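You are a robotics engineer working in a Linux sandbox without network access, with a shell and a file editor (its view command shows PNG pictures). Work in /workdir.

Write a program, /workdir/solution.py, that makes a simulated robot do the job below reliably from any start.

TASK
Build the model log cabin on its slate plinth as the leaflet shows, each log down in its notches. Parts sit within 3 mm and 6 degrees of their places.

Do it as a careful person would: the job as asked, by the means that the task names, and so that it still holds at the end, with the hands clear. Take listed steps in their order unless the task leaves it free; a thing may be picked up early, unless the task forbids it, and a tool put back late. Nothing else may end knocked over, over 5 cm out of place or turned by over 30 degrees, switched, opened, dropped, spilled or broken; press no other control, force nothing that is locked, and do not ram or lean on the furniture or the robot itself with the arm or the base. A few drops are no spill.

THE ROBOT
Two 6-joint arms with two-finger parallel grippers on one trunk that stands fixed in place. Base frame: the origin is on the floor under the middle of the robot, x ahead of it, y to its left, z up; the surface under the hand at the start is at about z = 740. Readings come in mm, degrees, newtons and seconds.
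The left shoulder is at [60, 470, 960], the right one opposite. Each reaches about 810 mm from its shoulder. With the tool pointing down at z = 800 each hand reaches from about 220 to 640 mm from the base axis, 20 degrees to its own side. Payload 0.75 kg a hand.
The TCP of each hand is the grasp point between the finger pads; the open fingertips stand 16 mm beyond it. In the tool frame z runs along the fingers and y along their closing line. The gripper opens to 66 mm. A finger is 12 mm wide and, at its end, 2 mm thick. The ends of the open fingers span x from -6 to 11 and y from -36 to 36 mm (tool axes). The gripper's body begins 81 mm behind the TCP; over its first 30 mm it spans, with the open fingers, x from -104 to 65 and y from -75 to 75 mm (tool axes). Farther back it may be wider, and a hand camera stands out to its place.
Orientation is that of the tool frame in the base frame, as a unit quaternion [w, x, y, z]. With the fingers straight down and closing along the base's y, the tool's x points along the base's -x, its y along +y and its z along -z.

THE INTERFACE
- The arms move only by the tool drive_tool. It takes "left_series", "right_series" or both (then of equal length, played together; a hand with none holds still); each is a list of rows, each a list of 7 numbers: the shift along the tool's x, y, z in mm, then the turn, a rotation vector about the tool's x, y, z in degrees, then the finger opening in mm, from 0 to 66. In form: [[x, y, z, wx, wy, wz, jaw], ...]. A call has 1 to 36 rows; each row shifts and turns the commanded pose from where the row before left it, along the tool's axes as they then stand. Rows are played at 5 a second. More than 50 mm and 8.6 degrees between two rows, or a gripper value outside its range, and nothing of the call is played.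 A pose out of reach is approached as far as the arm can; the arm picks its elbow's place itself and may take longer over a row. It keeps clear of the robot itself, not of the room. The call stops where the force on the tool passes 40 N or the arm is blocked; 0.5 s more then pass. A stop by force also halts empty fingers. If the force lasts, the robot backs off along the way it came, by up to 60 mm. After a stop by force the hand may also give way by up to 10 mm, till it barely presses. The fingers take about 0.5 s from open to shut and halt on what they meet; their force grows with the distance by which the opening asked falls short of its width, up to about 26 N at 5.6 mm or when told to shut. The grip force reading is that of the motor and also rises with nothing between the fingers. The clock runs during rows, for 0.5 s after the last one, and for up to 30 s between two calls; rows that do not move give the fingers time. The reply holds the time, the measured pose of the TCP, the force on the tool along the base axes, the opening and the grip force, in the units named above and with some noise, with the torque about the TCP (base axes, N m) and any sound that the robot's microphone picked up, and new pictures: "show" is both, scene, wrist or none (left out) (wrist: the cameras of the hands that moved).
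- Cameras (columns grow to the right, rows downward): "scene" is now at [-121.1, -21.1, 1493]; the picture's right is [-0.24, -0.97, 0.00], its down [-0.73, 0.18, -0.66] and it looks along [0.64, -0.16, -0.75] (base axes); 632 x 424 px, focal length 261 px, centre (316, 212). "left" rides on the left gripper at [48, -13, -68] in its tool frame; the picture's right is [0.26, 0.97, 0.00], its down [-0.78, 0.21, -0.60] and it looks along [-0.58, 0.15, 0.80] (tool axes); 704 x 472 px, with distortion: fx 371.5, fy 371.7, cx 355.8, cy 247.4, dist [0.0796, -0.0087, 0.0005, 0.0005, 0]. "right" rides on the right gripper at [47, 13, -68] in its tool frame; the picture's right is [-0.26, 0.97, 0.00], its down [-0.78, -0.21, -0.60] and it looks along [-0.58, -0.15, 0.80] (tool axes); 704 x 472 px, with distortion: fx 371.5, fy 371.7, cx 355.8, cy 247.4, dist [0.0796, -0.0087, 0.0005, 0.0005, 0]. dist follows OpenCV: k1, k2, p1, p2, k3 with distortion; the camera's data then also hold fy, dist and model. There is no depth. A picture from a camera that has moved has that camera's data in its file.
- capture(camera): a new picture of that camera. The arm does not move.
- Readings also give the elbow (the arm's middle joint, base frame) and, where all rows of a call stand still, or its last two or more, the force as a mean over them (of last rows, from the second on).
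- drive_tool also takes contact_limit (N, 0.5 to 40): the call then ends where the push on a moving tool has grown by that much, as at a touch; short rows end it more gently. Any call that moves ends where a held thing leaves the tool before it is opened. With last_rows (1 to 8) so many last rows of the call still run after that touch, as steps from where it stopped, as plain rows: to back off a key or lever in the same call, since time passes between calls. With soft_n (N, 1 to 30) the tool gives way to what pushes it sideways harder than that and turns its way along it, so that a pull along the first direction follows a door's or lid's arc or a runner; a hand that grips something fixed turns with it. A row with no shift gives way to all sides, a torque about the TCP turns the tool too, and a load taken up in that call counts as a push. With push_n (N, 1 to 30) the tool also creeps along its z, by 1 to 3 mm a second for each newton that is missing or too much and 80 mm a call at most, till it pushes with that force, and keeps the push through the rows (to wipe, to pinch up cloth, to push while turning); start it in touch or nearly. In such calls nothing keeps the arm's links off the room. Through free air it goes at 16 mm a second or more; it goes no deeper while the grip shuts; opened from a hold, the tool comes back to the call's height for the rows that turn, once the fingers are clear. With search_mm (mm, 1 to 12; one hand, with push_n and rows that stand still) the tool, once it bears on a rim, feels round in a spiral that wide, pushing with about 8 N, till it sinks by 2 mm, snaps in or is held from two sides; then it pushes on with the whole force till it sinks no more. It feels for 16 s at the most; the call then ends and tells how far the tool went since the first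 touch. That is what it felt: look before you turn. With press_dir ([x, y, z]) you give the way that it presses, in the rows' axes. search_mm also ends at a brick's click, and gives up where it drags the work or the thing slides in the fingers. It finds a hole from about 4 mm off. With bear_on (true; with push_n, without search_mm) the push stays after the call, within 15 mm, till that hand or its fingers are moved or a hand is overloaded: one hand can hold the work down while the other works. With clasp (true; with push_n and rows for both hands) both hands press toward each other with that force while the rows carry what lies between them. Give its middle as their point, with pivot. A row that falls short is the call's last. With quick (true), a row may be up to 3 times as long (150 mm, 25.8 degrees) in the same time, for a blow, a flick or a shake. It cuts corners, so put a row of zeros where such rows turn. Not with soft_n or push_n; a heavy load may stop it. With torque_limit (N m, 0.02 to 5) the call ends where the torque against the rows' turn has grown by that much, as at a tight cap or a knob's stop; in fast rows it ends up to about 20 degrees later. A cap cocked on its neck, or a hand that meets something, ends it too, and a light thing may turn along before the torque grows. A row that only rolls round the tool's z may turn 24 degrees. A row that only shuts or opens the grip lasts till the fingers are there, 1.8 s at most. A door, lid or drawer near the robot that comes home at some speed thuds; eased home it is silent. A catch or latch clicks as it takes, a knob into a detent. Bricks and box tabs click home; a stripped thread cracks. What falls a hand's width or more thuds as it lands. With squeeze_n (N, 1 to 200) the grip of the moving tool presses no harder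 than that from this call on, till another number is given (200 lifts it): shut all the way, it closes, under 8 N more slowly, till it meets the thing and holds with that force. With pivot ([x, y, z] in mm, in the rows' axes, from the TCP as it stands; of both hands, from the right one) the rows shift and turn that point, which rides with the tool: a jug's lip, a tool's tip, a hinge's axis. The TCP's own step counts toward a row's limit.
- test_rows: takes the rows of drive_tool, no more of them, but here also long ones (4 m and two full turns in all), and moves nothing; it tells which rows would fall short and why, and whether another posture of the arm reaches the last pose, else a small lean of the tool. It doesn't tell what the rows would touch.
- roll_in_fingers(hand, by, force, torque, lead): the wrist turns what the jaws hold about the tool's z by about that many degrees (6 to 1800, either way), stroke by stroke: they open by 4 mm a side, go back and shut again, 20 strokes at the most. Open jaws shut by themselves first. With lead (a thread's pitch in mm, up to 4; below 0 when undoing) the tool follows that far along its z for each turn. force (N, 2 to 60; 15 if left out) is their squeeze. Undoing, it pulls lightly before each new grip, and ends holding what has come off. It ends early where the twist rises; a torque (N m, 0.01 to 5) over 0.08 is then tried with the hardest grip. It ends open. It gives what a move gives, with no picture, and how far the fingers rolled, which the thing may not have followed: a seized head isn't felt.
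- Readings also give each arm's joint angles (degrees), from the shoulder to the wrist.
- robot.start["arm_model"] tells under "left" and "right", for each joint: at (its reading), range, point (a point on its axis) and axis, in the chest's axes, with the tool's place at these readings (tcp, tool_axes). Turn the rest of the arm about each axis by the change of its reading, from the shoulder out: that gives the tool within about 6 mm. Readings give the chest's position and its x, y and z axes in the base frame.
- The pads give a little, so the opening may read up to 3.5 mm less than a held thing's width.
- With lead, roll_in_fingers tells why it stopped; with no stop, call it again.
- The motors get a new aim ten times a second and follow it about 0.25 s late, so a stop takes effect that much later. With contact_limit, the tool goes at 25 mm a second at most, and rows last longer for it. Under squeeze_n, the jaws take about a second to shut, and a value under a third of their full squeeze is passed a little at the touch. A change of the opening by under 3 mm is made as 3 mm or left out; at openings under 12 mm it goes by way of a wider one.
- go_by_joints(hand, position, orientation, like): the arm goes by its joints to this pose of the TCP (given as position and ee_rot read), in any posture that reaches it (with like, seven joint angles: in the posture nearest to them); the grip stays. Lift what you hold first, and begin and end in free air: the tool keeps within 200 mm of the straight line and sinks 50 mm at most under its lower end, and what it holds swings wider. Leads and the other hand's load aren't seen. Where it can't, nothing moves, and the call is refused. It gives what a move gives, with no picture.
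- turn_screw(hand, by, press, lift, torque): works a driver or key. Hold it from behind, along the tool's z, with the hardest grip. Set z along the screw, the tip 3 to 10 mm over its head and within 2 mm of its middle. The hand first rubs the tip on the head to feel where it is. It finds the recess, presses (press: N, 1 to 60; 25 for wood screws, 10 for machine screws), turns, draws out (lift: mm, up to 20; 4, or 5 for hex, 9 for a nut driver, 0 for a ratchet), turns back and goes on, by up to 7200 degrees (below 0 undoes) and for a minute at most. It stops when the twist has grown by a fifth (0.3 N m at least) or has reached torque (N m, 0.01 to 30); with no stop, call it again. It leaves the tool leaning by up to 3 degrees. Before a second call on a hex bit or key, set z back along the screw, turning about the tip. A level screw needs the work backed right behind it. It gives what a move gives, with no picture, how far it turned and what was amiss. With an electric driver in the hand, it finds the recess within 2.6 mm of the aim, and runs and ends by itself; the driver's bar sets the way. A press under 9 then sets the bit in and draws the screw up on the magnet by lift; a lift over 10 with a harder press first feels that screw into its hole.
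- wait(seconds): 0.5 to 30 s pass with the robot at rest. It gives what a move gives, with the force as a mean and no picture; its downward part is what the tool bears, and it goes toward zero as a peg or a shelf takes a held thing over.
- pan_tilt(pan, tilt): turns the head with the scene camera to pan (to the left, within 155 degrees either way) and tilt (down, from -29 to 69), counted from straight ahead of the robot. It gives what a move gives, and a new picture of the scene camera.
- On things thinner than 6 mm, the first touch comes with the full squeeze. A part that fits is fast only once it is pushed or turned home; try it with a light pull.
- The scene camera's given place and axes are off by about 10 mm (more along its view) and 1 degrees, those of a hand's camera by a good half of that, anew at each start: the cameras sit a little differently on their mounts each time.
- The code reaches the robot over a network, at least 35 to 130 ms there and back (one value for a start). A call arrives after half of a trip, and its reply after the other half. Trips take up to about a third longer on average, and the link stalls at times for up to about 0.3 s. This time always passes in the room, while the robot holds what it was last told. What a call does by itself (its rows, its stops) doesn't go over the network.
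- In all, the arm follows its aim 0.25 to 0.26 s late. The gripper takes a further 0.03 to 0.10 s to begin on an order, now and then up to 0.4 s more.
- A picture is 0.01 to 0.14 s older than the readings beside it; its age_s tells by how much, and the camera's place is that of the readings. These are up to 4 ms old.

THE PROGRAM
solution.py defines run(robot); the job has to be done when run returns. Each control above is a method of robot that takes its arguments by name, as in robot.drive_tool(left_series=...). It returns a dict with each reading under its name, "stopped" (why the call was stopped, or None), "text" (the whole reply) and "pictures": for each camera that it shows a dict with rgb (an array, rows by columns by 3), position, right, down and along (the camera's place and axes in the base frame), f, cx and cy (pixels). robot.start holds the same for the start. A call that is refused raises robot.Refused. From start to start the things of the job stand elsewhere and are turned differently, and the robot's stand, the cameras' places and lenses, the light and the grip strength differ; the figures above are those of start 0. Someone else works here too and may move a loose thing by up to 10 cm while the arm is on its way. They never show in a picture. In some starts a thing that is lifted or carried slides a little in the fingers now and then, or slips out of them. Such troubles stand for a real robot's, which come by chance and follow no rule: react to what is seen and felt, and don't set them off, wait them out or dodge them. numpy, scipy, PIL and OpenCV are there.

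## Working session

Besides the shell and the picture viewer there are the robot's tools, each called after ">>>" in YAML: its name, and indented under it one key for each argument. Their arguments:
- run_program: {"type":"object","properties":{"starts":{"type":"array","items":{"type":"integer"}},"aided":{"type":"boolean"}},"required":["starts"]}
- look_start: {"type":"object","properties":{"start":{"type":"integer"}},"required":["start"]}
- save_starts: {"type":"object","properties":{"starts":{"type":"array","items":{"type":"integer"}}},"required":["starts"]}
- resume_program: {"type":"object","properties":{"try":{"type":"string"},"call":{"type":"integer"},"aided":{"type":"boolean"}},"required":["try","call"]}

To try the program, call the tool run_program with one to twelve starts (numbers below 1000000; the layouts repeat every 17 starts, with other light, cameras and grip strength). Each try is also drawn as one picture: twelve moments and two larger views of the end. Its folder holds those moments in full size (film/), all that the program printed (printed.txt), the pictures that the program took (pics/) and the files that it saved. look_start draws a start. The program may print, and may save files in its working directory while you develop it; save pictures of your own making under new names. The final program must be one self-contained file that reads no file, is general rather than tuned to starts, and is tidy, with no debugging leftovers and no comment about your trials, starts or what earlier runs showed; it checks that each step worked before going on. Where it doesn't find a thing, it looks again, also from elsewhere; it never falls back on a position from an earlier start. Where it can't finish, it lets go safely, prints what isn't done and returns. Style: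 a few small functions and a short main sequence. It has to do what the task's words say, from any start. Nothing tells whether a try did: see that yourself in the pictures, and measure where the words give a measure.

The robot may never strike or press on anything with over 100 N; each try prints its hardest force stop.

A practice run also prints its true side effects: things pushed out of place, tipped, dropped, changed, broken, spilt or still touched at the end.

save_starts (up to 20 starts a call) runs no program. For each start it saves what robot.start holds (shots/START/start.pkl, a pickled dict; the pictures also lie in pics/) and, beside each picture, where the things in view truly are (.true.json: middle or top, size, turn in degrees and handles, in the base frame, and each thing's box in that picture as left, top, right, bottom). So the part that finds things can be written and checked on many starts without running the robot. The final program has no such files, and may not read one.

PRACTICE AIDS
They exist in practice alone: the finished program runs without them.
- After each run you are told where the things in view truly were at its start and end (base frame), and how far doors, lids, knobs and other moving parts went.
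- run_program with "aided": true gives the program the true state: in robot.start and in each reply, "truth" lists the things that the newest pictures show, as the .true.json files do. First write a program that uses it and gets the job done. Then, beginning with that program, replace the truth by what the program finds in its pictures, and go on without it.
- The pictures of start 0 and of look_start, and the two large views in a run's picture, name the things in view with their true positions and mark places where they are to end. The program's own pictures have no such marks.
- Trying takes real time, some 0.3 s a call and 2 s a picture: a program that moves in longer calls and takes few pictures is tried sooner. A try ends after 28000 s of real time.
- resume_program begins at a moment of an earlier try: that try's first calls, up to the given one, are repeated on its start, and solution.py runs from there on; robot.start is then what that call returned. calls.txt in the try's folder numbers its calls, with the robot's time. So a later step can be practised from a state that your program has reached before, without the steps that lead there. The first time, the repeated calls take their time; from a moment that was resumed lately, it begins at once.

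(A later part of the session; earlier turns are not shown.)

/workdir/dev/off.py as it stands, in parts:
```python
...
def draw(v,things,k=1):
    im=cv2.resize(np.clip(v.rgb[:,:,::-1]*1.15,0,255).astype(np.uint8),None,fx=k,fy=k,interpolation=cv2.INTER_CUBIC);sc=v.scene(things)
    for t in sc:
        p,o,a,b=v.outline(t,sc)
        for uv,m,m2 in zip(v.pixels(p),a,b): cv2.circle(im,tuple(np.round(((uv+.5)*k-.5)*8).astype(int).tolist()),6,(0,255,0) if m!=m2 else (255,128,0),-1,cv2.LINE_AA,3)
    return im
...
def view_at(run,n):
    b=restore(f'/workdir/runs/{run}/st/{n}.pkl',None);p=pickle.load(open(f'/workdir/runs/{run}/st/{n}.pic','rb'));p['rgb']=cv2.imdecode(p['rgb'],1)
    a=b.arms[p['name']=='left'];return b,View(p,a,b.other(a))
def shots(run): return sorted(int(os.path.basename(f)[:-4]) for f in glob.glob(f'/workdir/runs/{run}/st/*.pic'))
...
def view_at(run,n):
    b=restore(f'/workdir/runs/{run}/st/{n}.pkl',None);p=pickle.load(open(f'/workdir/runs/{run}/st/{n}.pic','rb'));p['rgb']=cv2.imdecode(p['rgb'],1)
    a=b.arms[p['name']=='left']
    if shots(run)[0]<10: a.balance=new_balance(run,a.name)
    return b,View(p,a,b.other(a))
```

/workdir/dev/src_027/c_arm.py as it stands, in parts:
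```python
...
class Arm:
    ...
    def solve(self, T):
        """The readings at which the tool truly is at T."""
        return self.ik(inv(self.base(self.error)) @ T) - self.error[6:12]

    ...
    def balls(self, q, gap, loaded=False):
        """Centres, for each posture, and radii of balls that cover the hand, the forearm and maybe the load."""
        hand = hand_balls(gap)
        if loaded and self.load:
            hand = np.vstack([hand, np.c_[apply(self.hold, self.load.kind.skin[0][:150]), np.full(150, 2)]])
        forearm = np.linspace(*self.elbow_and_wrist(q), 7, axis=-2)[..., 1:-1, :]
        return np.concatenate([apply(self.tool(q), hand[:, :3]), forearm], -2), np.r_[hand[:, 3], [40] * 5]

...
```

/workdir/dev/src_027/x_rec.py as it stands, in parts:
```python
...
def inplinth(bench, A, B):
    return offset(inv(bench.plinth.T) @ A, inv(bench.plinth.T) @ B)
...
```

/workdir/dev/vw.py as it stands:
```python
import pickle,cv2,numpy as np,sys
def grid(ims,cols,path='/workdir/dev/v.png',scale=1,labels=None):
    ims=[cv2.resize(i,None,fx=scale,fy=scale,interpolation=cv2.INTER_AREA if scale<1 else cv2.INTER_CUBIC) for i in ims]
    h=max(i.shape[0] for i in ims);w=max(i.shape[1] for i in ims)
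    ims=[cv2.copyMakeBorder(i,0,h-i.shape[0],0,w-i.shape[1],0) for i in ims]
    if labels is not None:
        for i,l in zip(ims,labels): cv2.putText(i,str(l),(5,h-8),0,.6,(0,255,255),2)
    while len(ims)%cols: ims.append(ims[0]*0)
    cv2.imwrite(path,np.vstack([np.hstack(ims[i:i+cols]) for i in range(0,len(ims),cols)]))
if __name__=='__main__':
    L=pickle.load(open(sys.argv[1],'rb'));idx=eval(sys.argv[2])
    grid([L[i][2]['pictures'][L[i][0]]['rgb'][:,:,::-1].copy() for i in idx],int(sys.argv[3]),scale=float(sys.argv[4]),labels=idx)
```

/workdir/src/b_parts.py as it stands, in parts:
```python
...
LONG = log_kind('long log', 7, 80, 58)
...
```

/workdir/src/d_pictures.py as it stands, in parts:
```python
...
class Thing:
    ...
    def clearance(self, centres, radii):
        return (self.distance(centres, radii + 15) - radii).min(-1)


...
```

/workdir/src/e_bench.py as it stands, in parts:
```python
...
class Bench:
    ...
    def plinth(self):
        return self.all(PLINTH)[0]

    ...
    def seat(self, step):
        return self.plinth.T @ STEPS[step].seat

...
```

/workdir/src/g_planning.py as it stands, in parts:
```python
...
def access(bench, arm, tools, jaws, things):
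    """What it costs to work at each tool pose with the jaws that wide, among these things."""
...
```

```bash
cd /workdir/runs/032_start23 && grep -v "^    " out.txt | grep -n "STEP 12" | head; grep -v "^    " out.txt | awk '/STEP 12/{f=1} f' | grep -v "explain\|sides" | cut -c1-220 | head -120
```

```text
529:STEP 12 door call 1312 time 2218.3 cpu 913 01:50:59
543:STEP 12 door call 1383 time 2296.8 cpu 917 01:52:42
STEP 12 door call 1312 time 2218.3 cpu 913 01:50:59
plan right door [362.26  91.47 749.3 ] cost 12.1 grip 9 jaw 49 [ 59.58  68.18  37.73   9.45  56.51 150.86] [ 0.02  0.34 -0.94] cant 0
  seen 0.75 [ 0.23 -0.69  0.    0.   -0.   -0.2 ] call 1316
  gap 32.9 33.4
  route right 7 leeway 3.7 need 2.7 short -1.0
  watch [-41.04  47.    65.12 -40.66  46.76  99.62] [ 43.89 231.72 -85.53]
  cabin 0.77 [ 0.43  0.17  0.57  0.1  -0.1   0.04] [-0.44 -0.45  0.69  0.12 -0.11 -0.1 ]
  hold 0.47 0.53 [-0.36  0.09 -1.53  0.47 -2.05  0.25] call 1346
  aim: vs nominal [-1.02  0.09 -1.03  0.47 -2.01  0.25] seat [0. 0. 0. 0. 0. 0.] part [ 0.52  0.44 45.55 -2.03  0.88 -0.45] rise 45.9
  SUNK 1.5 caught 1 [-0.22  0.5   0.   -0.34  0.21  0.08]
  cabin 0.78 [0.88 0.27 0.34 0.05 0.03 0.06] [-0.42 -0.34  0.62  0.26 -0.07 -0.25]
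  hold 0.25 0.25 [-1.79 -0.01  0.29 -0.08 -1.07 -0.05] call 1368
TROUBLE the door does not show in the hand call 1368 
  route right 1 leeway 6.0 need 5.0 short -1.0
STEP 12 door call 1383 time 2296.8 cpu 917 01:52:42
  route right 2 leeway 3.7 need 2.7 short -0.7
  watch [-41.11  48.1   63.78 -40.64  47.27  99.3 ] [  27.69 -231.76  -92.7 ]
  cabin 0.79 [0.68 0.13 0.36 0.13 0.1  0.02] [-0.25 -0.76  0.74  0.1  -0.09  0.08]
  hold 0.69 0.69 [-1.06 -0.08  1.42 -0.78 -0.08  0.03] call 1387
  aim: vs nominal [-2.08  0.02  0.39 -0.31 -2.09  0.29] seat [0. 0. 0. 0. 0. 0.] part [-3.32  3.46 39.84  0.64  0.92 -0.75] rise 40.1
  SUNK 8.4 caught 41 [-0.34 -0.24  0.   -0.23  0.11  0.26]
  cabin 0.78 [ 0.27  0.15  0.33  0.09 -0.01 -0.12] [ 1.27 -1.79 -1.78 -0.12  0.3   0.15]
  hold 0.64 0.64 [-0.69  0.01 -0.02 -0.42 -0.64  0.05] call 1451
  aim: vs nominal [-2.77  0.03  0.37 -0.73 -2.73  0.35] seat [0. 0. 0. 0. 0. 0.] part [ 0.13  0.33  8.07  0.43  0.17 -0.6 ] rise 8.1
  cabin 0.79 [ 0.31  0.09  0.53  0.02  0.02 -0.01] [-0.54 -2.3  -0.78  0.09 -0.05  0.3 ]
  hold 0.67 0.67 [ 5.79  0.15  0.86 -0.02  6.9   0.29] call 1458
  aim: vs nominal [ 3.02  0.18  1.23 -0.71  4.17  0.68] seat [0. 0. 0. 0. 0. 0.] part [-1.62  9.77 29.68 -4.58  1.8   0.55] rise 30.4
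  SUNK 4.7 caught 41 [-1.75 -0.04  0.   -0.51  0.04 -0.25]
  cabin 0.79 [ 0.44  0.26  0.4  -0.    0.09 -0.07] [ 0.46 -1.6  -0.1   0.06  0.04  0.12]
  hold 0.70 0.70 [-0.79  0.09  0.26 -0.15 -0.78  0.08] call 1527
  aim: vs nominal [ 2.23  0.27  1.49 -0.87  3.39  0.76] seat [0. 0. 0. 0. 0. 0.] part [ 0.22 -1.04  4.15  0.84 -0.35  0.09] rise 4.3
INSPECT 12 door 0.71 0.79 [-0.47 -0.8  -0.1  -0.21  0.11 -0.42] off 0.8 rise -0.1 call 1542
  ALL 1.2 1.4 2.0 2.1 3.4 3.0 3.7 4.2 4.9 4.1 4.7 6.7 0.8 tilt [ 0.06 -0.06] z 740.0
STEP 13 gable call 1543 time 2452.1 cpu 923 01:57:32
plan right gable [ 336.37 -508.78  749.3 ] cost 0.9 grip 5 jaw 35 [ -7.32  24.4  126.32  -0.98  29.17  82.36] [ 0. -0. -1.] cant 0
  seen 0.74 [-0.41 -0.41 -0.   -0.    0.    0.01] call 1547
  gap 17.9 19.3
  watch [-32.45  51.98  45.53 -39.31  82.5   59.89] [ -49.48  239.09 -105.27]
  cabin 0.78 [ 1.89  0.61  0.13 -0.02 -0.21  0.02] [ 2.02 -0.32  0.72  0.1  -0.09 -0.12]
  hold 0.71 0.71 [ 0.47 -0.08 -0.54  0.01 -0.58 -0.74] call 1571
  aim: vs nominal [ 0.35 -0.08 -0.28  0.01 -0.4  -0.74] seat [-1.47  4.92  0.01  0.   -0.    0.16] part [-4.13  4.27 35.93 -2.07 -1.45 -0.12] rise 38.4
  SUNK 0.8 caught 0 [-0.98  0.04  0.    0.03 -0.31 -0.05]
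  cabin 0.80 [ 1.22  0.24  0.72  0.19 -0.21  0.07] [ 1.24  0.01  0.93  0.06 -0.1   0.04]
  hold 0.70 0.70 [-0.36 -0.    0.16 -0.11 -0.76 -0.36] call 1580
  aim: vs nominal [-0.   -0.08 -0.13 -0.09 -1.16 -1.09] seat [-1.11  4.68  0.02  0.   -0.    0.23] part [-1.46  4.39  1.18 -0.43 -0.25  0.62] rise 1.7
  STRAIGHTENED [-0.17 -0.02  1.12  0.15  0.1  -0.05]
INSPECT 13 gable 0.72 0.80 [-0.1   0.15  0.64 -0.15 -0.09 -0.25] off 0.7 rise 0.8 call 1601
  ALL 1.1 0.8 1.5 1.9 2.5 2.8 3.7 3.7 2.6 3.9 2.3 2.6 0.4 0.7 tilt [ 0.04 -0.04] z 740.1
STEP 14 gable call 1602 time 2535.8 cpu 927 01:59:02
plan right gable [ 283.9  -510.78  749.3 ] cost 1.0 grip 4 jaw 35 [ -9.62  18.56 137.01  -0.96  24.32  79.98] [ 0. -0. -1.] cant 0
  seen 0.66 [-0.04 -0.12 -0.   -0.    0.   -0.05] call 1606
  gap 18.2 19.3
  watch [-50.56  49.16  61.85 -36.79  42.16  59.16] [ 22.67 225.7  -42.69]
  cabin 0.78 [ 0.65 -0.45  0.45  0.16 -0.16  0.09] [-0.56 -1.01  0.26  0.02 -0.21  0.29]
  hold 0.72 0.72 [-0.35  0.01  0.35 -0.54 -0.9  -0.52] call 1629
  aim: vs nominal [-0.58  0.01  1.19 -0.54 -0.75 -0.52] seat [0.06 2.39 0.   0.   0.   0.  ] part [-5.49  7.19 32.63 -2.04 -2.46 -0.28] rise 35.3
  SUNK 1.8 caught 0 [-0.55 -1.04  0.   -0.14  0.13 -0.05]
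  cabin 0.79 [ 0.56 -0.47  0.45  0.18 -0.13  0.09] [-0.22 -1.58  0.62  0.12 -0.21  0.2 ]
  hold 0.66 0.66 [ 0.13 -0.03 -0.59  0.17 -1.74 -0.24] call 1639
  aim: vs nominal [-0.45 -0.01  0.6  -0.36 -2.49 -0.76] seat [ 0.45  2.37  0.   -0.    0.   -0.15] part [ 1.02  2.25  2.26 -1.82  0.02  0.3 ] rise 4.3
  cabin 0.74 [-0.03 -0.01  0.4   0.11 -0.15 -0.13] [-0.56 -0.98  0.48  0.01 -0.33  0.06]
  hold 0.69 0.69 [-0.08  0.07 -0.18  0.07 -0.09 -0.16] call 1644
  aim: vs nominal [-0.53  0.06  0.42 -0.3  -2.58 -0.92] seat [ 0.55  1.4   0.   -0.    0.   -0.18] part [ 0.95  3.   38.25 -2.02  0.22  0.22] rise 40.5
  SUNK 1.4 caught 0 [ 0.61 -0.36  0.    0.22 -0.6   0.12]
  cabin 0.75 [ 0.28 -0.14  0.3   0.09 -0.08  0.04] [-0.76 -1.42  0.44  0.09 -0.36  0.16]
  hold 0.66 0.66 [-0.02 -0.03 -0.03  0.04 -0.2  -0.02] call 1663
  aim: vs nominal [-0.54  0.03  0.39 -0.26 -2.77 -0.95] seat [ 0.76  1.26 -0.   -0.    0.   -0.28] part [ 0.76  1.85  1.25  0.46  0.33 -0.1 ] rise 1.8
  STRAIGHTENED [ 0.69 -0.31  0.17 -0.23  0.21  0.11]
INSPECT 13 gable 0.64 0.75 [-0.01 -0.17  0.53 -0.12  0.22  0.18] off 0.5 rise 0.7 call 1684
INSPECT 14 gable 0.68 0.75 [ 0.68 -0.86  0.47 -0.53  0.    0.14] off 1.1 rise 1.0 call 1684
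  ALL 1.1 1.2 1.2 1.6 2.6 3.1 2.9 2.9 1.8 1.7 1.2 1.4 0.5 0.5 1.1 tilt [ 0.04 -0.06] z 740.1
STEP 15 long log call 1685 time 2630.7 cpu 932 02:00:50
plan left long log [581.75 306.51 756.61] cost 12.8 grip 49 jaw 36 [ -5.79  52.81  77.31 -33.46  43.61  76.99] [ 0.14 -0.4  -0.91] cant 7
  seen 0.71 [ 1.8  -0.1  -2.25  0.85 -4.29 -1.51] call 1689
  gap 19.3 19.7
  watch [ 87.58  14.58 107.51 -48.58  63.62 114.43] [ -45.35 -271.14  -64.79]
  cabin 0.68 [ 0.11 -0.24 -0.   -0.12 -0.16 -0.01] [ 0.77 -0.4   0.83  0.12  0.16 -0.07]
  hold 0.60 0.60 [-0.23  0.02 -3.69  0.76  1.09 -0.14] call 1715
  aim: vs nominal [ 0.06  0.02 -4.    0.76  1.21 -0.14] seat [ 0.   -0.01 -0.    0.    0.    0.  ] part [ 2.44  3.38 36.23  1.09 -1.92 -0.6 ] rise 39.1
  SUNK 5.8 caught 3 [-0.62  0.77  0.    0.46  0.37 -0.37]
  cabin 0.69 [-0.13 -1.16  0.31  0.01 -0.12  0.12] [ 0.48 -1.01  0.55  0.22  0.07 -0.03]
  hold 0.58 0.58 [-0.29  0.01 -0.99  0.64 -1.47 -0.05] call 1736
  aim: vs nominal [-0.23  0.04 -5.    1.4  -0.26 -0.18] seat [ 0.23  0.02 -0.    0.    0.    0.  ] part [-1.17 -0.61  6.83  0.22  1.78  0.2 ] rise 9.4
  cabin 0.67 [-0.33 -0.66  0.18  0.04 -0.17  0.08] [ 0.82 -1.96  0.64  0.29  0.12  0.09]
  hold 0.65 0.65 [-0.18  0.07  0.94  0.33  0.54 -0.23] call 1746
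  aim: vs nominal [-0.41  0.11 -4.06  1.73  0.28 -0.42] seat [ 0.64  0.04 -0.    0.    0.    0.  ] part [-1.52 -0.84 42.85  0.79  1.11  0.01] rise 44.5
  SUNK 5.0 caught 3 [-0.25  1.51  0.    0.91 -0.17  0.08]
  cabin 0.68 [-0.07 -1.22  0.16 -0.01 -0.12  0.1 ] [ 0.35 -0.62  0.72  0.17  0.06 -0.04]
  hold 0.63 0.63 [ 0.68 -0.02 -0.34 -0.23  0.69 -0.13] call 1779
  aim: vs nominal [ 0.27  0.09 -4.4   1.5   0.97 -0.56] seat [ 0.75  0.03 -0.   -0.    0.   -0.02] part [-0.69 -0.47  5.04  0.03  0.28  0.18] rise 5.4
  cabin 0.69 [ 0.09 -0.48  0.37 -0.08 -0.22 -0.06] [ 0.96 -0.72  1.02  0.18  0.18 -0.02]
  hold 0.63 0.64 [-0.08  0.08  0.76  0.08  0.62 -0.24] call 1790
  aim: vs nominal [ 0.19  0.17 -3.64  1.59  1.59 -0.81] seat [ 0.81 -0.04  0.    0.    0.    0.  ] part [-2.06 -0.76 42.2  -0.2  -0.48  0.16] rise 42.9
  SUNK 5.8 caught 3 [-0.18  0.63  0.    0.66  0.14 -0.2 ]
  cabin 0.69 [ 0.14 -1.3   0.12  0.05 -0.1   0.01] [ 0.44 -0.74  0.9   0.21  0.08 -0.05]
  hold 0.63 0.63 [ 0.16 -0.02 -0.41 -0.03  0.01  0.1 ] call 1817
  aim: vs nominal [ 0.35  0.15 -4.04  1.55  1.6  -0.71] seat [ 0.97 -0.15 -0.    0.    0.    0.  ] part [-0.1  -0.23  5.51 -0.13  0.51  0.2 ] rise 6.3
TROUBLE the long log does not go in call 1829 
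STEP 15 long log call 1835 time 2768.2 cpu 939 02:04:08
  watch [ 85.43  14.5  103.87 -45.21  65.37 107.59] [ -49.92 -262.62  -82.31]
  cabin 0.74 [ 0.03 -0.11 -0.93  0.06 -0.09 -0.09] [ 0.6  -1.97  0.88  0.35  0.06  0.12]
  hold 0.59 0.60 [-0.06  0.05  0.64 -0.08  0.32  0.02] call 1839
  aim: vs nominal [ 0.29  0.2  -3.41  1.47  1.92 -0.69] seat [ 1.09 -0.06 -0.    0.    0.    0.  ] part [-0.39  0.91 38.16 -0.05 -0.65 -0.12] rise 39.1
  SUNK 3.9 caught 3 [-0.92  1.2   0.    0.27  0.54 -0.41]
  cabin 0.74 [ 0.26 -1.02  0.39  0.11 -0.05  0.01] [ 0.15 -1.06  1.    0.28  0.02  0.02]
  hold 0.72 0.72 [ 0.09 -0.04 -0.14 -0.09  0.26  0.14] call 1858
  aim: vs nominal [ 0.37  0.17 -3.54  1.37  2.18 -0.56] seat [ 1.11 -0.08 -0.    0.    0.    0.  ] part [-0.74 -1.43  5.12 -0.66 -0.07  0.45] rise 5.3
  cabin 0.72 [ 0.03 -0.78  0.47 -0.04 -0.15  0.13] [ 0.46 -2.73  0.96  0.37  0.07  0.25]
  hold 0.62 0.62 [ 0.05  0.12  0.6  -0.14  0.47 -0.04] call 1871
  aim: vs nominal [ 0.42  0.29 -2.94  1.23  2.64 -0.61] seat [ 1.35 -0.07 -0.    0.    0.    0.  ] part [-1.73 -3.45 41.63 -1.03 -0.56  0.68] rise 42.6
  SUNK 5.7 caught 3 [-0.3   1.02  0.    0.53  0.54 -0.17]
  cabin 0.73 [ 0.21 -1.2   0.37  0.03  0.06  0.07] [ 0.29 -2.36  0.83  0.37  0.01  0.17]
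  hold 0.74 0.74 [ 0.12 -0.04 -0.34 -0.13 -0.02  0.1 ] call 1897
  aim: vs nominal [ 0.54  0.25 -3.27  1.09  2.63 -0.51] seat [ 1.52  0.11 -0.    0.    0.    0.  ] part [ 0.29 -0.21  5.66 -0.53  0.46  0.09] rise 6.4
  cabin 0.72 [-0.03 -0.59  0.28 -0.1  -0.1   0.03] [ 0.3  -2.26  0.85  0.34  0.03  0.18]
  hold 0.57 0.58 [-0.08  0.09  0.46 -0.03  0.1  -0.07] call 1908
  aim: vs nominal [ 0.46  0.34 -2.81  1.06  2.72 -0.57] seat [ 1.59 -0.02  0.    0.    0.    0.  ] part [ 0.42 -1.41 41.14 -0.69 -0.02  0.  ] rise 41.3
  SUNK 5.9 caught 3 [-1.15  1.45  0.    0.71  0.11 -0.22]
  cabin 0.73 [ 0.23 -1.04  0.52  0.03  0.    0.01] [ 0.09 -2.51  1.03  0.47 -0.    0.12]
  hold 0.73 0.73 [-0.14 -0.05 -0.21 -0.16  0.15  0.12] call 1930
```

```bash
cd /workdir/dev && cat off.py t39.py score.py t62.py; df -h /workdir | tail -1; du -sh /workdir/runs
```

```text
import sys,pickle,json,types,time;sys.path.insert(0,'/workdir')
import solution as S
from solution import *
from vw import grid
S.P=print
def records(run):
    f=open(f'/workdir/runs/{run}/rec.pkl','rb')
    while True:
        try: name,k,r=pickle.load(f)
        except EOFError: return
        for p in r.get('pictures',{}).values(): p['rgb']=cv2.imdecode(p['rgb'],1)
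        yield name,k,r
def truth(n):
    return [({'cabin plinth':PLINTH,'long log':LONG,'short log':SHORT,'gable':GABLE}[x['name']],np.array(x['centre']),x['yaw']) for x in json.load(open(f'/workdir/shots/{n%17}/pics/000_scene.true.json'))['things']]
def draw(v,things,k=1):
    im=cv2.resize(np.clip(v.rgb[:,:,::-1]*1.15,0,255).astype(np.uint8),None,fx=k,fy=k,interpolation=cv2.INTER_CUBIC);sc=v.scene(things)
    for t in sc:
        p,o,a,b=v.outline(t,sc)
        for uv,m,m2 in zip(v.pixels(p),a,b): cv2.circle(im,tuple(np.round(((uv+.5)*k-.5)*8).astype(int).tolist()),6,(0,255,0) if m!=m2 else (255,128,0),-1,cv2.LINE_AA,3)
    return im
def pics(run):
    return {i:r['pictures'][k['camera']] for i,(n,k,r) in enumerate(records(run)) if n=='capture'}
import glob,os
def rebuild(run,calls,at=None):
    """views at these calls from the checkpoints"""
    cps=sorted(int(f.split('_')[-1][:-4]) for f in glob.glob(f'/workdir/runs/{run}/bench_*.pkl'));B={};out={}
    f=open(f'/workdir/runs/{run}/rec.pkl','rb')
    for i in range(max(calls)+1):
        n,k,r=pickle.load(f)
        if 'left_ee_rot' in r: last=r
        if i in calls and n=='capture':
            c=at or max([c for c in cps if c<i] or cps[:1])
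            if c not in B: B[c]=restore(f'/workdir/runs/{run}/bench_{c}.pkl',None)
            b=B[c];[a.read(last) for a in b.arms];a=b.arms[k['camera']=='left'];p=r['pictures'][a.name];p['rgb']=cv2.imdecode(p['rgb'],1)
            out[i]=b,View(p,a,b.other(a))
    return out

def view_at(run,n):
    b=restore(f'/workdir/runs/{run}/st/{n}.pkl',None);p=pickle.load(open(f'/workdir/runs/{run}/st/{n}.pic','rb'));p['rgb']=cv2.imdecode(p['rgb'],1)
    a=b.arms[p['name']=='left'];return b,View(p,a,b.other(a))
def shots(run): return sorted(int(os.path.basename(f)[:-4]) for f in glob.glob(f'/workdir/runs/{run}/st/*.pic'))
import functools
@functools.cache
def new_balance(run,name):
    C=[]
    for n in shots(run):
        p=pickle.load(open(f'/workdir/runs/{run}/st/{n}.pic','rb'))
        if p['name']==name: C.append(cv2.blur(cv2.imdecode(p['rgb'],1).astype(np.float32),(5,5))[::5,::5])
        if len(C)==6: break
    return white_balance(np.vstack(C))
def view_at(run,n):
    b=restore(f'/workdir/runs/{run}/st/{n}.pkl',None);p=pickle.load(open(f'/workdir/runs/{run}/st/{n}.pic','rb'));p['rgb']=cv2.imdecode(p['rgb'],1)
    a=b.arms[p['name']=='left']
    if shots(run)[0]<10: a.balance=new_balance(run,a.name)
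    return b,View(p,a,b.other(a))
import sys;sys.path.insert(0,'/workdir/dev')
from off import *
run=sys.argv[1];V={n:view_at(run,n) for n in eval(sys.argv[2])}
grid([draw(v,b.things) for b,v in V.values()],int(sys.argv[3]),scale=float(sys.argv[4]),labels=list(V))
"""score.py RUNPREFIX: summary per run: troubles, my final estimates, true errors (aided)"""
import sys,re,glob,pickle,numpy as np
def truth_errors(d):
    try: f=open(d+'/rec.pkl','rb')
    except OSError: return ''
    T=[]
    try:
        while True:
            n,k,r=pickle.load(f)
            if n=='capture' and 'truth' in r: T.append(r['truth'])
    except Exception: pass
    if not T: return ''
    seats={}
    for c in range(1,7):
        for j,s in enumerate((1,-1)): seats[2*c-2+j]=('short log',58*s,0,756.65+10*c,90) if c%2 else ('long log',0,40.15*s,756.65+10*c,0)
    seats|={12:('door',0,-58.7,786,0),13:('gable',58,0,840,90),14:('gable',-58,0,840,90),15:('long log',0,0,851.6,0),16:('roof',0,0,858,0),17:('chimney',52,0,900.3,0),18:('flag',-97.1,-84.4,823,None)}
    out={}
    for t in T:
        p=[x for x in t if 'plinth' in x['name']]
        if not p: continue
        p=p[0];a=np.radians(p['yaw']);R=np.array([[np.cos(a),np.sin(a),0],[-np.sin(a),np.cos(a),0],[0,0,1]])
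        for s,(name,x,y,z,yaw) in seats.items():
            for o in t:
                if name in o['name']:
                    e=R@(np.array(o['centre'])-[*p['centre'][:2],0])-[x,y+12.3,z]
                    if np.linalg.norm(e)<9: out[s]=(np.linalg.norm(e),0 if yaw is None else abs((o['yaw']-p['yaw']-yaw+45)%90-45),o['tilt'],e)
    return 'TRUE '+' '.join('%.1f'%out[s][0] if s in out else '-' for s in range(19))+' | yaw<=%d tilt<=%d'%(max(o[1] for o in out.values()),max(min(o[2],abs(180-o[2])) for o in out.values())) if out else ''
for d in sorted(glob.glob('/workdir/runs/%s*'%sys.argv[1]),key=lambda s:(s.split('_')[0],int(s.split('start')[-1]))):
    L=open(d+'/out.txt').read().splitlines();off={};step=-1;tr=[];retry=[];sunk=0
    for l in L:
        if l.startswith('STEP'): step=int(l.split()[1]);sunk=0
        if l.startswith('INSPECT'): off[int(l.split()[1])]=float(re.search(r'off (\S+)',l)[1])
        if l.startswith('TROUBLE'): tr.append('%d:%s'%(step,l[8:].replace('the ','').strip()[:70]))
        if 'SUNK' in l:
            sunk+=1
            if sunk>1: retry.append(step)
    print(d.split('/')[-1],'L%d'%(int(d.split('start')[-1])%17),L[-1][:60],'| retries',retry,'| straightened',sum('STRAIGHT' in l for l in L),'| passes',sum(l.startswith('pass') for l in L))
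    print('   MINE',' '.join('%.1f'%off[s] if s in off else '-' for s in range(19)))
    t=truth_errors(d)
    if t: print('  ',t)
    if tr: print('  ',' ; '.join(tr))
"""t62 run a b steps: offsets of built parts as believed at each snap"""
import sys,re;sys.path.insert(0,'/workdir/dev')
from off import *
np.set_printoptions(precision=1)
run=sys.argv[1];last=''
for n in shots(run):
    if int(sys.argv[2])<=n<=int(sys.argv[3]):
        b=restore(f'/workdir/runs/{run}/st/{n}.pkl',None)
        l=' '.join('%d:%s'%(s,inplinth(b,b.built[s].T,b.seat(s))[[0,1,2,5]]) for s in eval(sys.argv[4]) if s in b.built)
        if l!=last: print(n,re.sub(' +',' ',l))
        last=l
/dev/vda        252G   12G   70G  14% /
8.2G	/workdir/runs
```

```bash
cd /workdir/dev && export OMP_NUM_THREADS=1 OPENBLAS_NUM_THREADS=1 && python - <<'E'
import sys;sys.path.insert(0,'/workdir/dev')
from off import *
run='032_start23'
print([n for n in shots(run) if 1680<n<1800])
V={n:view_at(run,n) for n in [1689,1714,1715,1735,1736,1778]}
grid([np.clip(v.rgb[:,:,::-1]*1.15,0,255).astype(np.uint8) for b,v in V.values()],2,scale=1.2,labels=list(V))
E
grep -n "sides" /workdir/runs/032_start23/out.txt | awk -F: '$1>0' | tail -30 | cut -c1-200
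```

```text
[1682, 1684, 1689, 1714, 1715, 1735, 1736, 1745, 1746, 1778, 1779, 1789, 1790]
222:  sides short log [0.78 0.77 0.63 0.76] [-5.16 -4.81 -4.7  -4.78] [ 1.    0.71  0.   -0.71] 0
223:  sides long log [0.77 0.67 0.73 0.77] [-4.51 -3.95 -3.37 -3.73] [ 0.98  0.63 -0.15 -0.79] 0
224:  sides short log [0.74 0.68 0.66 0.74] [-4.58 -4.33 -3.87 -4.16] [ 1.    0.71  0.   -0.71] 0
227:  sides short log [0.71 0.73 0.57 0.7 ] [-6.7  -6.33 -6.83 -6.66] [ 1.    0.71  0.   -0.71] 0
230:  sides short log [0.71 0.72 0.54 0.68] [-6.24 -5.96 -6.16 -6.1 ] [ 1.    0.71  0.   -0.71] 0
290:  sides short log [0.76 0.72 0.59 0.74] [-5.27 -4.72 -4.61 -4.74] [ 1.    0.71 -0.   -0.71] 0
352:  sides long log [0.78 0.78 0.73 0.78] [-4.08 -3.39 -3.14 -3.3 ] [-1.   -0.71 -0.    0.71] 0
417:  sides long log [0.81 0.8  0.64 0.8 ] [-4.76 -4.16 -3.94 -4.25] [ 1.    0.71  0.   -0.71] 0
501:  sides short log [0.76 0.73 0.59 0.75] [-5.   -4.49 -4.4  -4.54] [ 1.    0.71 -0.   -0.71] 0
573:  sides short log [0.77 0.74 0.57 0.77] [-5.48 -5.02 -4.95 -5.06] [ 1.    0.71 -0.   -0.71] 0
637:  sides long log [0.79 0.8  0.72 0.78] [-4.74 -3.46 -3.35 -3.44] [ 1.    0.71  0.   -0.71] 0
697:  sides long log [0.82 0.81 0.66 0.79] [-5.12 -4.15 -4.24 -4.26] [ 1.    0.71  0.   -0.71] 0
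803:  sides long log [0.81 0.77 0.67 0.81] [-4.65 -4.33 -4.17 -4.24] [ 1.    0.71 -0.   -0.71] 0
804:  sides long log [0.81 0.81 0.64 0.81] [-4.27 -4.11 -4.01 -4.04] [ 1.    0.71 -0.06 -0.71] 0
805:  sides long log [0.81 0.79 0.64 0.8 ] [-4.84 -4.28 -4.27 -4.41] [ 1.    0.71 -0.   -0.71] 0
806:  sides long log [0.77 0.77 0.74 0.66] [-4.57 -3.76 -3.38 -4.08] [ 0.98  0.81  0.15 -0.58] 0
807:  sides short log [0.78 0.77 0.65 0.77] [-6.2  -5.71 -5.68 -5.72] [ 1.    0.71  0.   -0.71] 0
808:  sides short log [0.76 0.76 0.64 0.72] [-6.01 -5.64 -5.31 -5.61] [ 1.    0.71 -0.   -0.71] 0
811:  sides long log [0.81 0.79 0.66 0.79] [-5.28 -4.53 -4.4  -4.47] [ 1.    0.71  0.   -0.71] 0
902:  sides short log [0.76 0.76 0.6  0.74] [-5.75 -4.81 -4.82 -4.83] [ 1.    0.71  0.   -0.71] 0
966:  sides short log [0.77 0.76 0.6  0.74] [-5.94 -5.12 -5.14 -5.14] [ 1.    0.71  0.   -0.71] 0
1037:  sides long log [0.79 0.77 0.61 0.79] [-3.54 -3.56 -3.45 -3.33] [ 1.    0.71 -0.   -0.71] 0
1104:  sides long log [0.81 0.8  0.64 0.8 ] [-4.72 -3.96 -3.98 -4.11] [ 1.    0.71  0.   -0.71] 0
1554:  sides long log [0.71 0.7  0.66 0.7 ] [-4.88 -4.04 -3.82 -3.97] [ 0.99  0.74  0.09 -0.64] 0
1974:  sides long log [0.37 0.45 0.4  0.36] [-3.34 -3.37 -3.4  -3.32] [ 1.    0.72  0.02 -0.68] 0
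1975:  sides long log [0.31 0.39 0.39 0.3 ] [-4.16 -4.2  -4.19 -4.2 ] [ 1.    0.71  0.03 -0.67] 0
1976:  sides long log [0.79 0.78 0.7  0.75] [-4.65 -4.37 -4.12 -4.37] [ 1.    0.71 -0.   -0.71] 0
2234:  sides long log [0.76 0.76 0.64 0.71] [-4.06 -3.65 -3.35 -3.58] [ 1.    0.71 -0.   -0.71] 0
2431:  sides long log [0.77 0.77 0.64 0.71] [-4.31 -4.04 -3.77 -4.01] [ 1.    0.71 -0.   -0.71] 0
2626:  sides long log [0.77 0.77 0.64 0.73] [-4.11 -3.83 -3.56 -3.75] [ 1.    0.71 -0.   -0.71] 0
```

View /workdir/dev/v.png

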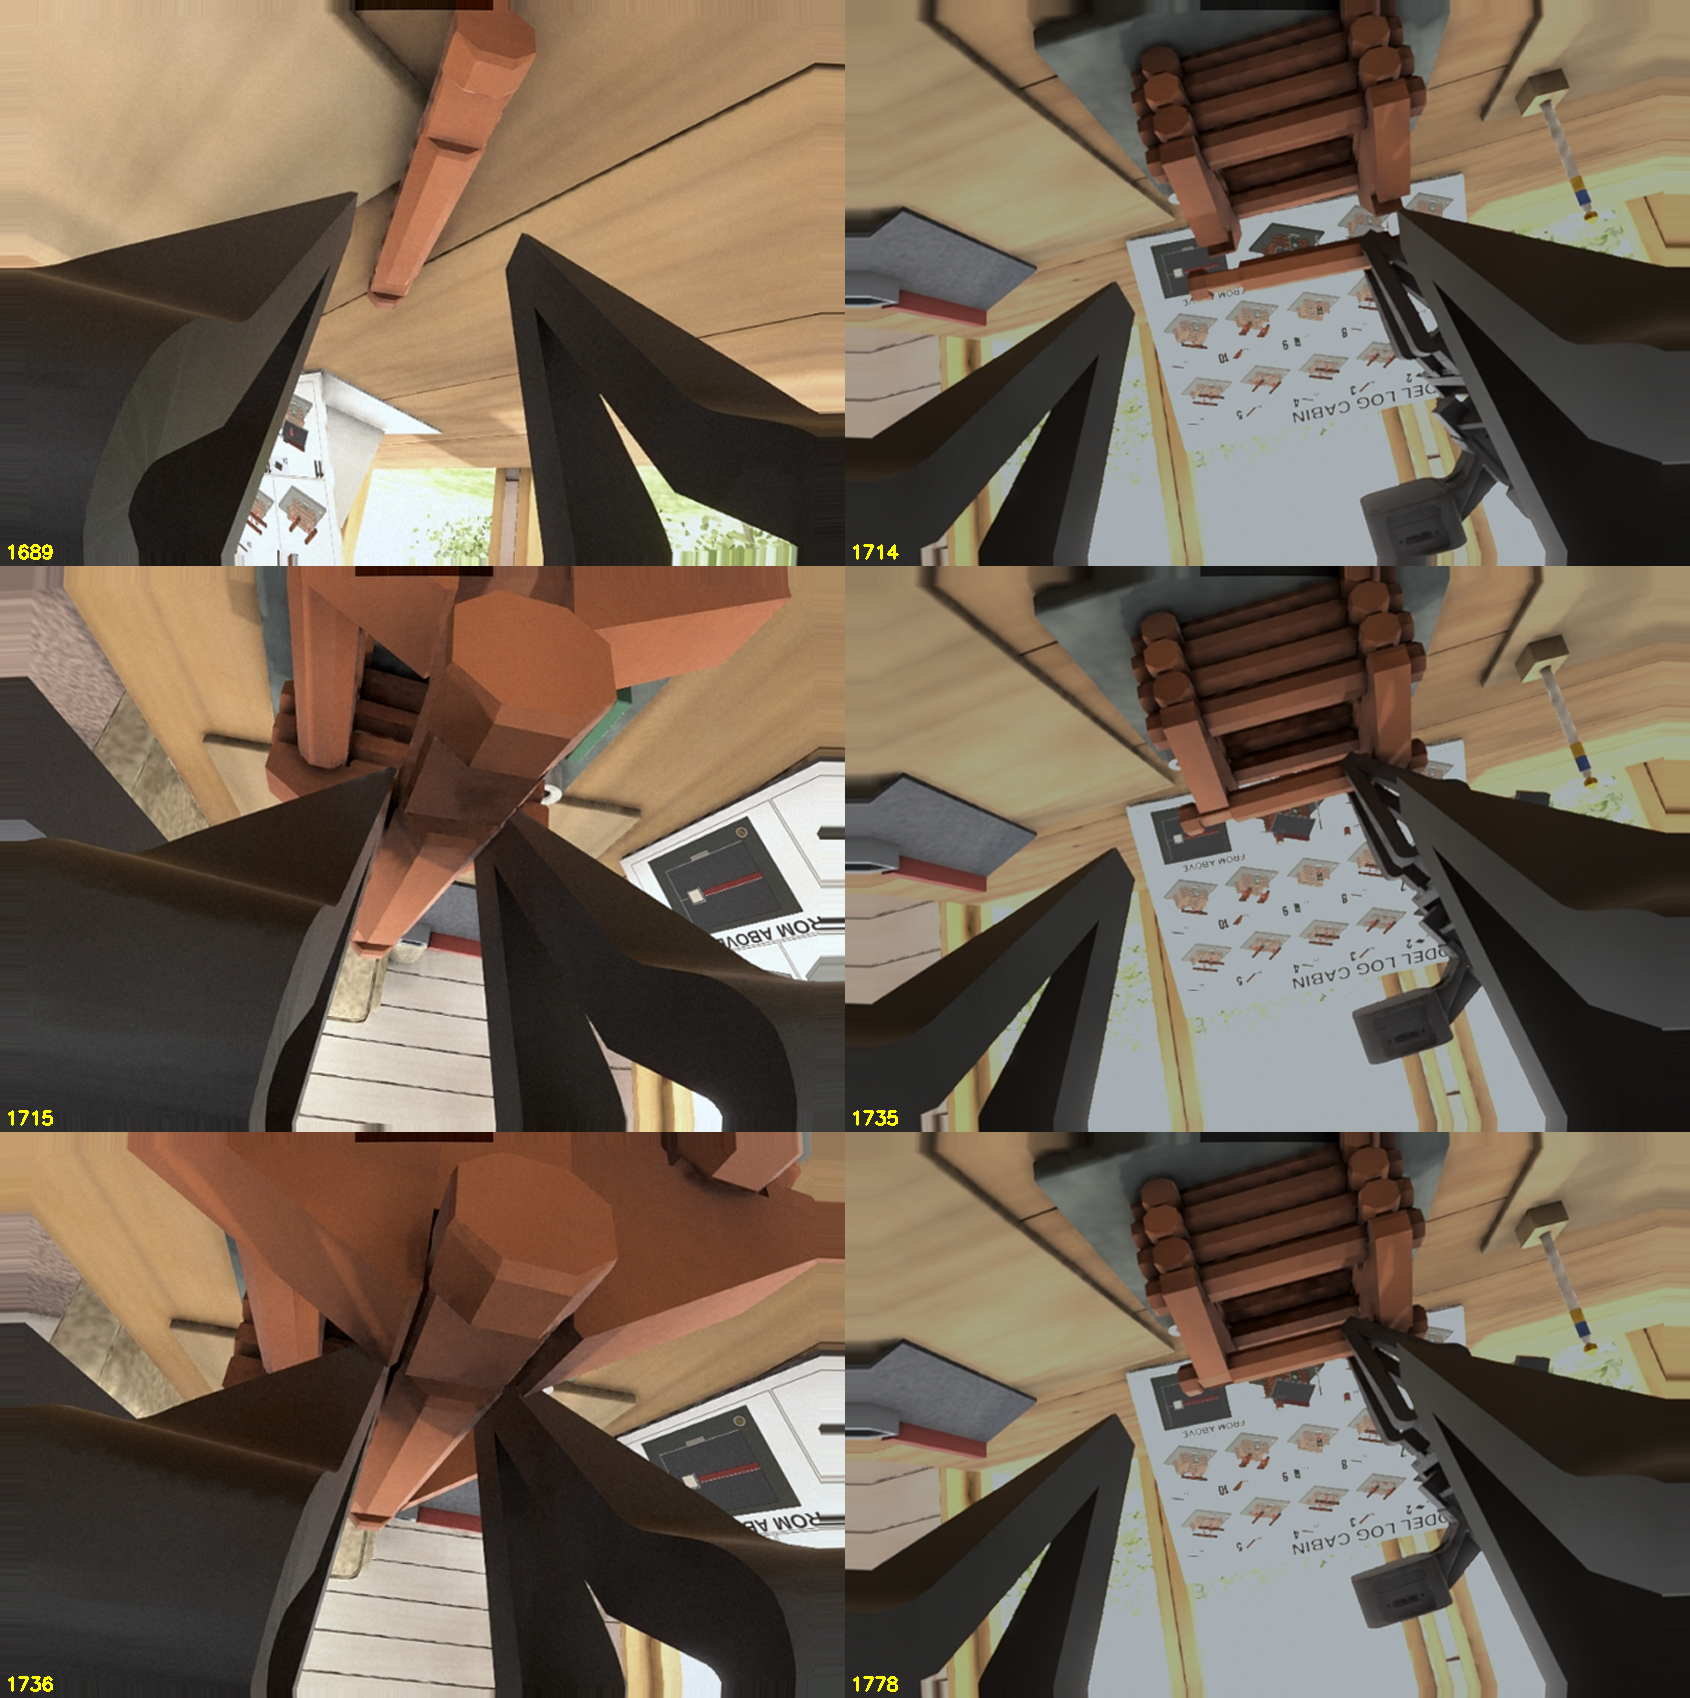

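```bash
cd /workdir/dev && export OMP_NUM_THREADS=1 OPENBLAS_NUM_THREADS=1 && python - <<'E'
import sys;sys.path.insert(0,'/workdir/dev')
from off import *
run='032_start23'
for n in [1715,1736,1746,1779,1790]:
    b,v=view_at(run,n);arm=b.arms[1];part=arm.load
    print(n,'now',{s:round(float(b.built[s].clearance(*arm.balls(arm.q,arm.gap))),1) for s in (13,14)}, inplinth(b,arm.pose,b.plinth.T)[:3], (inv(b.plinth.T)@arm.pose)[:3,2])
    for hold in (arm.hold,inv(LONG.tools[0,arm.grip])):
        T=b.seat(15)@LONG.alike@inv(hold);c=access(b,arm,T,35.7,[t for t in b.things if t is not part]);k=c.argmin()
        print('  ',c,{s:round(float(b.built[s].clearance(*arm.balls(arm.solve(T[k]),arm.gap))),1) for s in (13,14)},{s:round(float(b.built[s].clearance(*arm.balls(arm.solve(T[k]),35.7))),1) for s in (13,14)})
V={n:view_at(run,n) for n in [1778,1779]}
grid([draw(v,b.things,2)[200:700,500:1100] if n==1778 else draw(v,b.things,2)[100:600,400:1000] for n,(b,v) in V.items()],2,scale=1.4,labels=list(V))
E
```

```text
1715 now {13: 14.6, 14: 74.1} [ 39.29   3.45 156.29] [-0.49  0.01 -0.87]
   [5.17  inf  inf  inf] {13: -3.5, 14: 72.9} {13: 0.7, 14: 72.9}
   [5.78  inf  inf  inf] {13: -3.3, 14: 73.3} {13: 0.4, 14: 73.3}
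1736 now {13: -2.6, 14: 70.9} [ 36.49   0.24 124.33] [-0.52 -0.02 -0.85]
   [13.87   inf   inf   inf] {13: -3.2, 14: 71.3} {13: -2.8, 14: 71.3}
   [5.88  inf  inf  inf] {13: -3.3, 14: 73.3} {13: 0.3, 14: 73.3}
1746 now {13: 19.6, 14: 70.4} [ 36.25  -0.21 161.3 ] [-0.52 -0.02 -0.85]
   [13.31   inf   inf   inf] {13: -2.5, 14: 70.7} {13: -2.5, 14: 70.6}
   [5.31  inf  inf  inf] {13: -3.5, 14: 73.1} {13: 0.6, 14: 73.1}
1779 now {13: -2.2, 14: 71.0} [ 36.9    0.36 123.61] [-0.52 -0.02 -0.85]
   [12.71   inf   inf   inf] {13: -2.4, 14: 71.2} {13: -2.5, 14: 71.1}
   [5.23  inf  inf  inf] {13: -3.6, 14: 73.0} {13: 0.7, 14: 73.0}
1790 now {13: 19.2, 14: 69.5} [ 35.34   0.21 161.14] [-0.52 -0.03 -0.86]
   [9.31  inf  inf  inf] {13: -2.1, 14: 70.5} {13: -1.5, 14: 70.5}
   [5.37  inf  inf  inf] {13: -3.6, 14: 73.0} {13: 0.6, 14: 73.0}
```

View /workdir/dev/v.png

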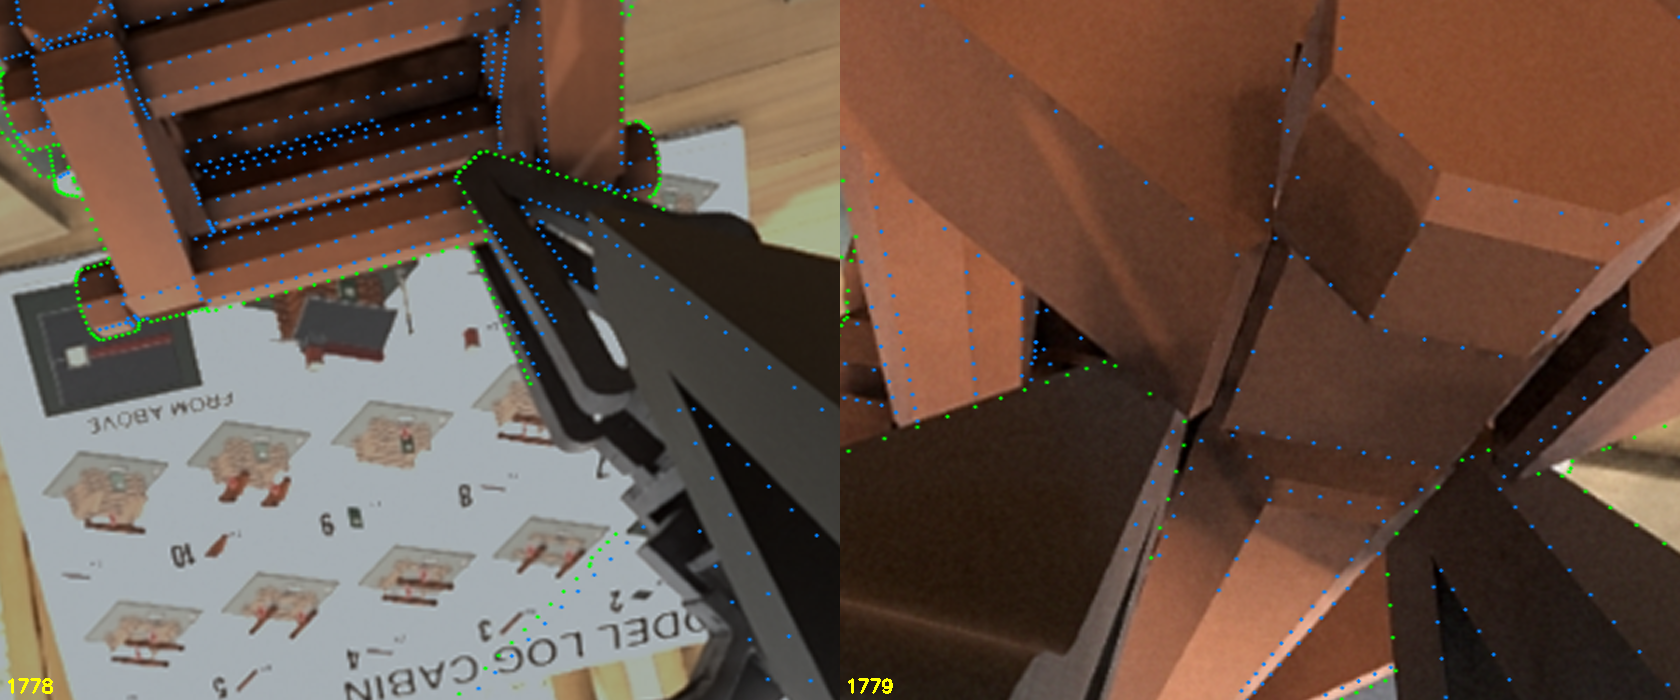

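```bash
cd /workdir/dev && export OMP_NUM_THREADS=1 OPENBLAS_NUM_THREADS=1 && python score.py 032 | cut -c1-260; python t39.py 032_start23 "[1345,1346,1367,1368]" 2 1.2
```

```text
032_start23 L6 END ['short log', 'long log', 'long log', 'gable', 'gable',  | retries [12, 14, 15, 15, 15, 15, 15, 15] | straightened 12 | passes 3
   MINE 0.8 1.1 1.0 0.7 0.9 0.4 0.6 1.1 4.8 0.4 3.5 3.3 0.8 4.1 3.1 - - - -
   TRUE 0.8 1.3 0.6 2.2 2.8 1.7 0.6 1.1 0.5 0.8 1.0 1.0 - 8.0 3.1 5.5 - - - | yaw<=2 tilt<=77
   7:fingers missed long log call 778 ; 12:door does not show in hand call 1368 ; 15:long log does not go in call 1829 ; 15:long log does not go in call 1941 ; 15:long log does not go in call 2050 ; 10:fingers missed gable call 2240 ; 8:no short log is to be s
032_start27 L10 END [] call 1706 | retries [] | straightened 15 | passes 5
   MINE 1.1 0.6 0.3 0.4 0.5 0.7 0.8 0.3 0.4 0.5 0.6 0.3 1.2 0.4 0.3 0.6 0.3 0.5 0.7
   TRUE 1.4 0.7 0.7 0.4 0.7 0.7 0.6 1.0 0.9 1.1 1.4 1.1 - 1.2 1.2 1.1 - - - | yaw<=1 tilt<=0
   17:chimney is not where it was call 1400
032_start29 L12 END [] call 1528 | retries [] | straightened 15 | passes 2
   MINE 1.0 0.4 1.4 0.6 0.5 0.8 0.9 0.4 0.8 0.1 0.5 0.3 0.7 0.8 1.1 0.8 0.5 0.4 0.5
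   TRUE 0.9 0.6 0.7 0.7 0.4 0.6 1.4 0.7 1.1 0.8 0.9 0.8 - 1.0 1.1 0.7 - - - | yaw<=0 tilt<=0
032_start32 L15 END [] call 1967 | retries [16] | straightened 16 | passes 3
   MINE 0.7 0.5 0.4 0.4 0.3 1.0 0.4 0.6 0.7 0.6 0.2 0.7 1.6 1.2 0.9 0.4 2.2 1.7 1.8
   TRUE 0.9 1.1 0.6 1.0 0.6 1.1 0.6 0.5 1.1 1.1 0.8 1.0 - 1.2 1.4 1.0 - - - | yaw<=0 tilt<=0
   18:a flagpole is out of place call 1530 ; 18:a flagpole is out of place call 1690
032_start33 L16 END [] call 1610 | retries [] | straightened 15 | passes 3
   MINE 1.2 0.3 0.6 0.7 1.3 0.2 0.7 0.6 1.1 0.4 0.7 0.6 0.7 0.6 0.5 0.4 0.8 0.9 0.3
   TRUE 0.9 0.5 0.5 0.8 1.4 0.5 0.5 0.9 0.7 0.7 0.8 1.0 - 1.3 1.0 0.8 - - - | yaw<=1 tilt<=0
   6:long log is not where it was call 498
032_start136 L0 END [] call 1565 | retries [] | straightened 15 | passes 4
   MINE 0.8 1.7 0.4 0.9 0.6 0.4 0.4 0.2 0.3 0.7 1.1 0.4 1.0 0.5 0.5 0.3 0.2 0.5 0.4
   TRUE 0.6 1.5 0.6 1.0 2.2 1.2 0.6 3.1 1.8 1.3 0.9 1.1 - 1.3 1.3 1.3 - - - | yaw<=1 tilt<=0
032_start143 L7 END [] call 1563 | retries [] | straightened 15 | passes 6
   MINE 1.1 0.3 0.3 0.2 0.2 0.6 0.6 0.5 0.3 0.4 0.4 0.6 0.2 0.5 0.5 0.6 0.9 0.6 0.4
   TRUE 0.5 1.1 0.8 0.4 0.8 0.5 0.6 0.9 1.8 1.1 1.0 1.5 - 1.0 1.6 1.3 - - - | yaw<=1 tilt<=0
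032_start145 L9 END [] call 1533 | retries [] | straightened 15 | passes 3
   MINE 1.0 1.0 0.7 0.2 0.2 1.0 0.4 0.3 0.5 0.3 0.8 0.3 0.6 0.7 0.3 0.5 0.4 0.6 1.8
   TRUE 1.1 1.3 0.6 1.3 1.3 1.5 1.5 2.7 2.7 2.3 1.0 1.4 - 1.0 1.1 1.1 - - - | yaw<=1 tilt<=0
032_start156 L3 END [] call 1576 | retries [] | straightened 15 | passes 1
   MINE 0.9 1.1 0.9 0.2 0.7 0.6 0.3 0.5 0.3 1.1 0.7 0.4 0.2 0.7 1.1 0.4 0.5 0.3 0.5
   TRUE 1.1 0.9 0.6 0.6 1.3 1.1 0.6 1.0 0.7 1.2 2.2 0.8 - 1.8 2.2 0.7 - - - | yaw<=1 tilt<=0
   7:fingers missed long log call 571
```

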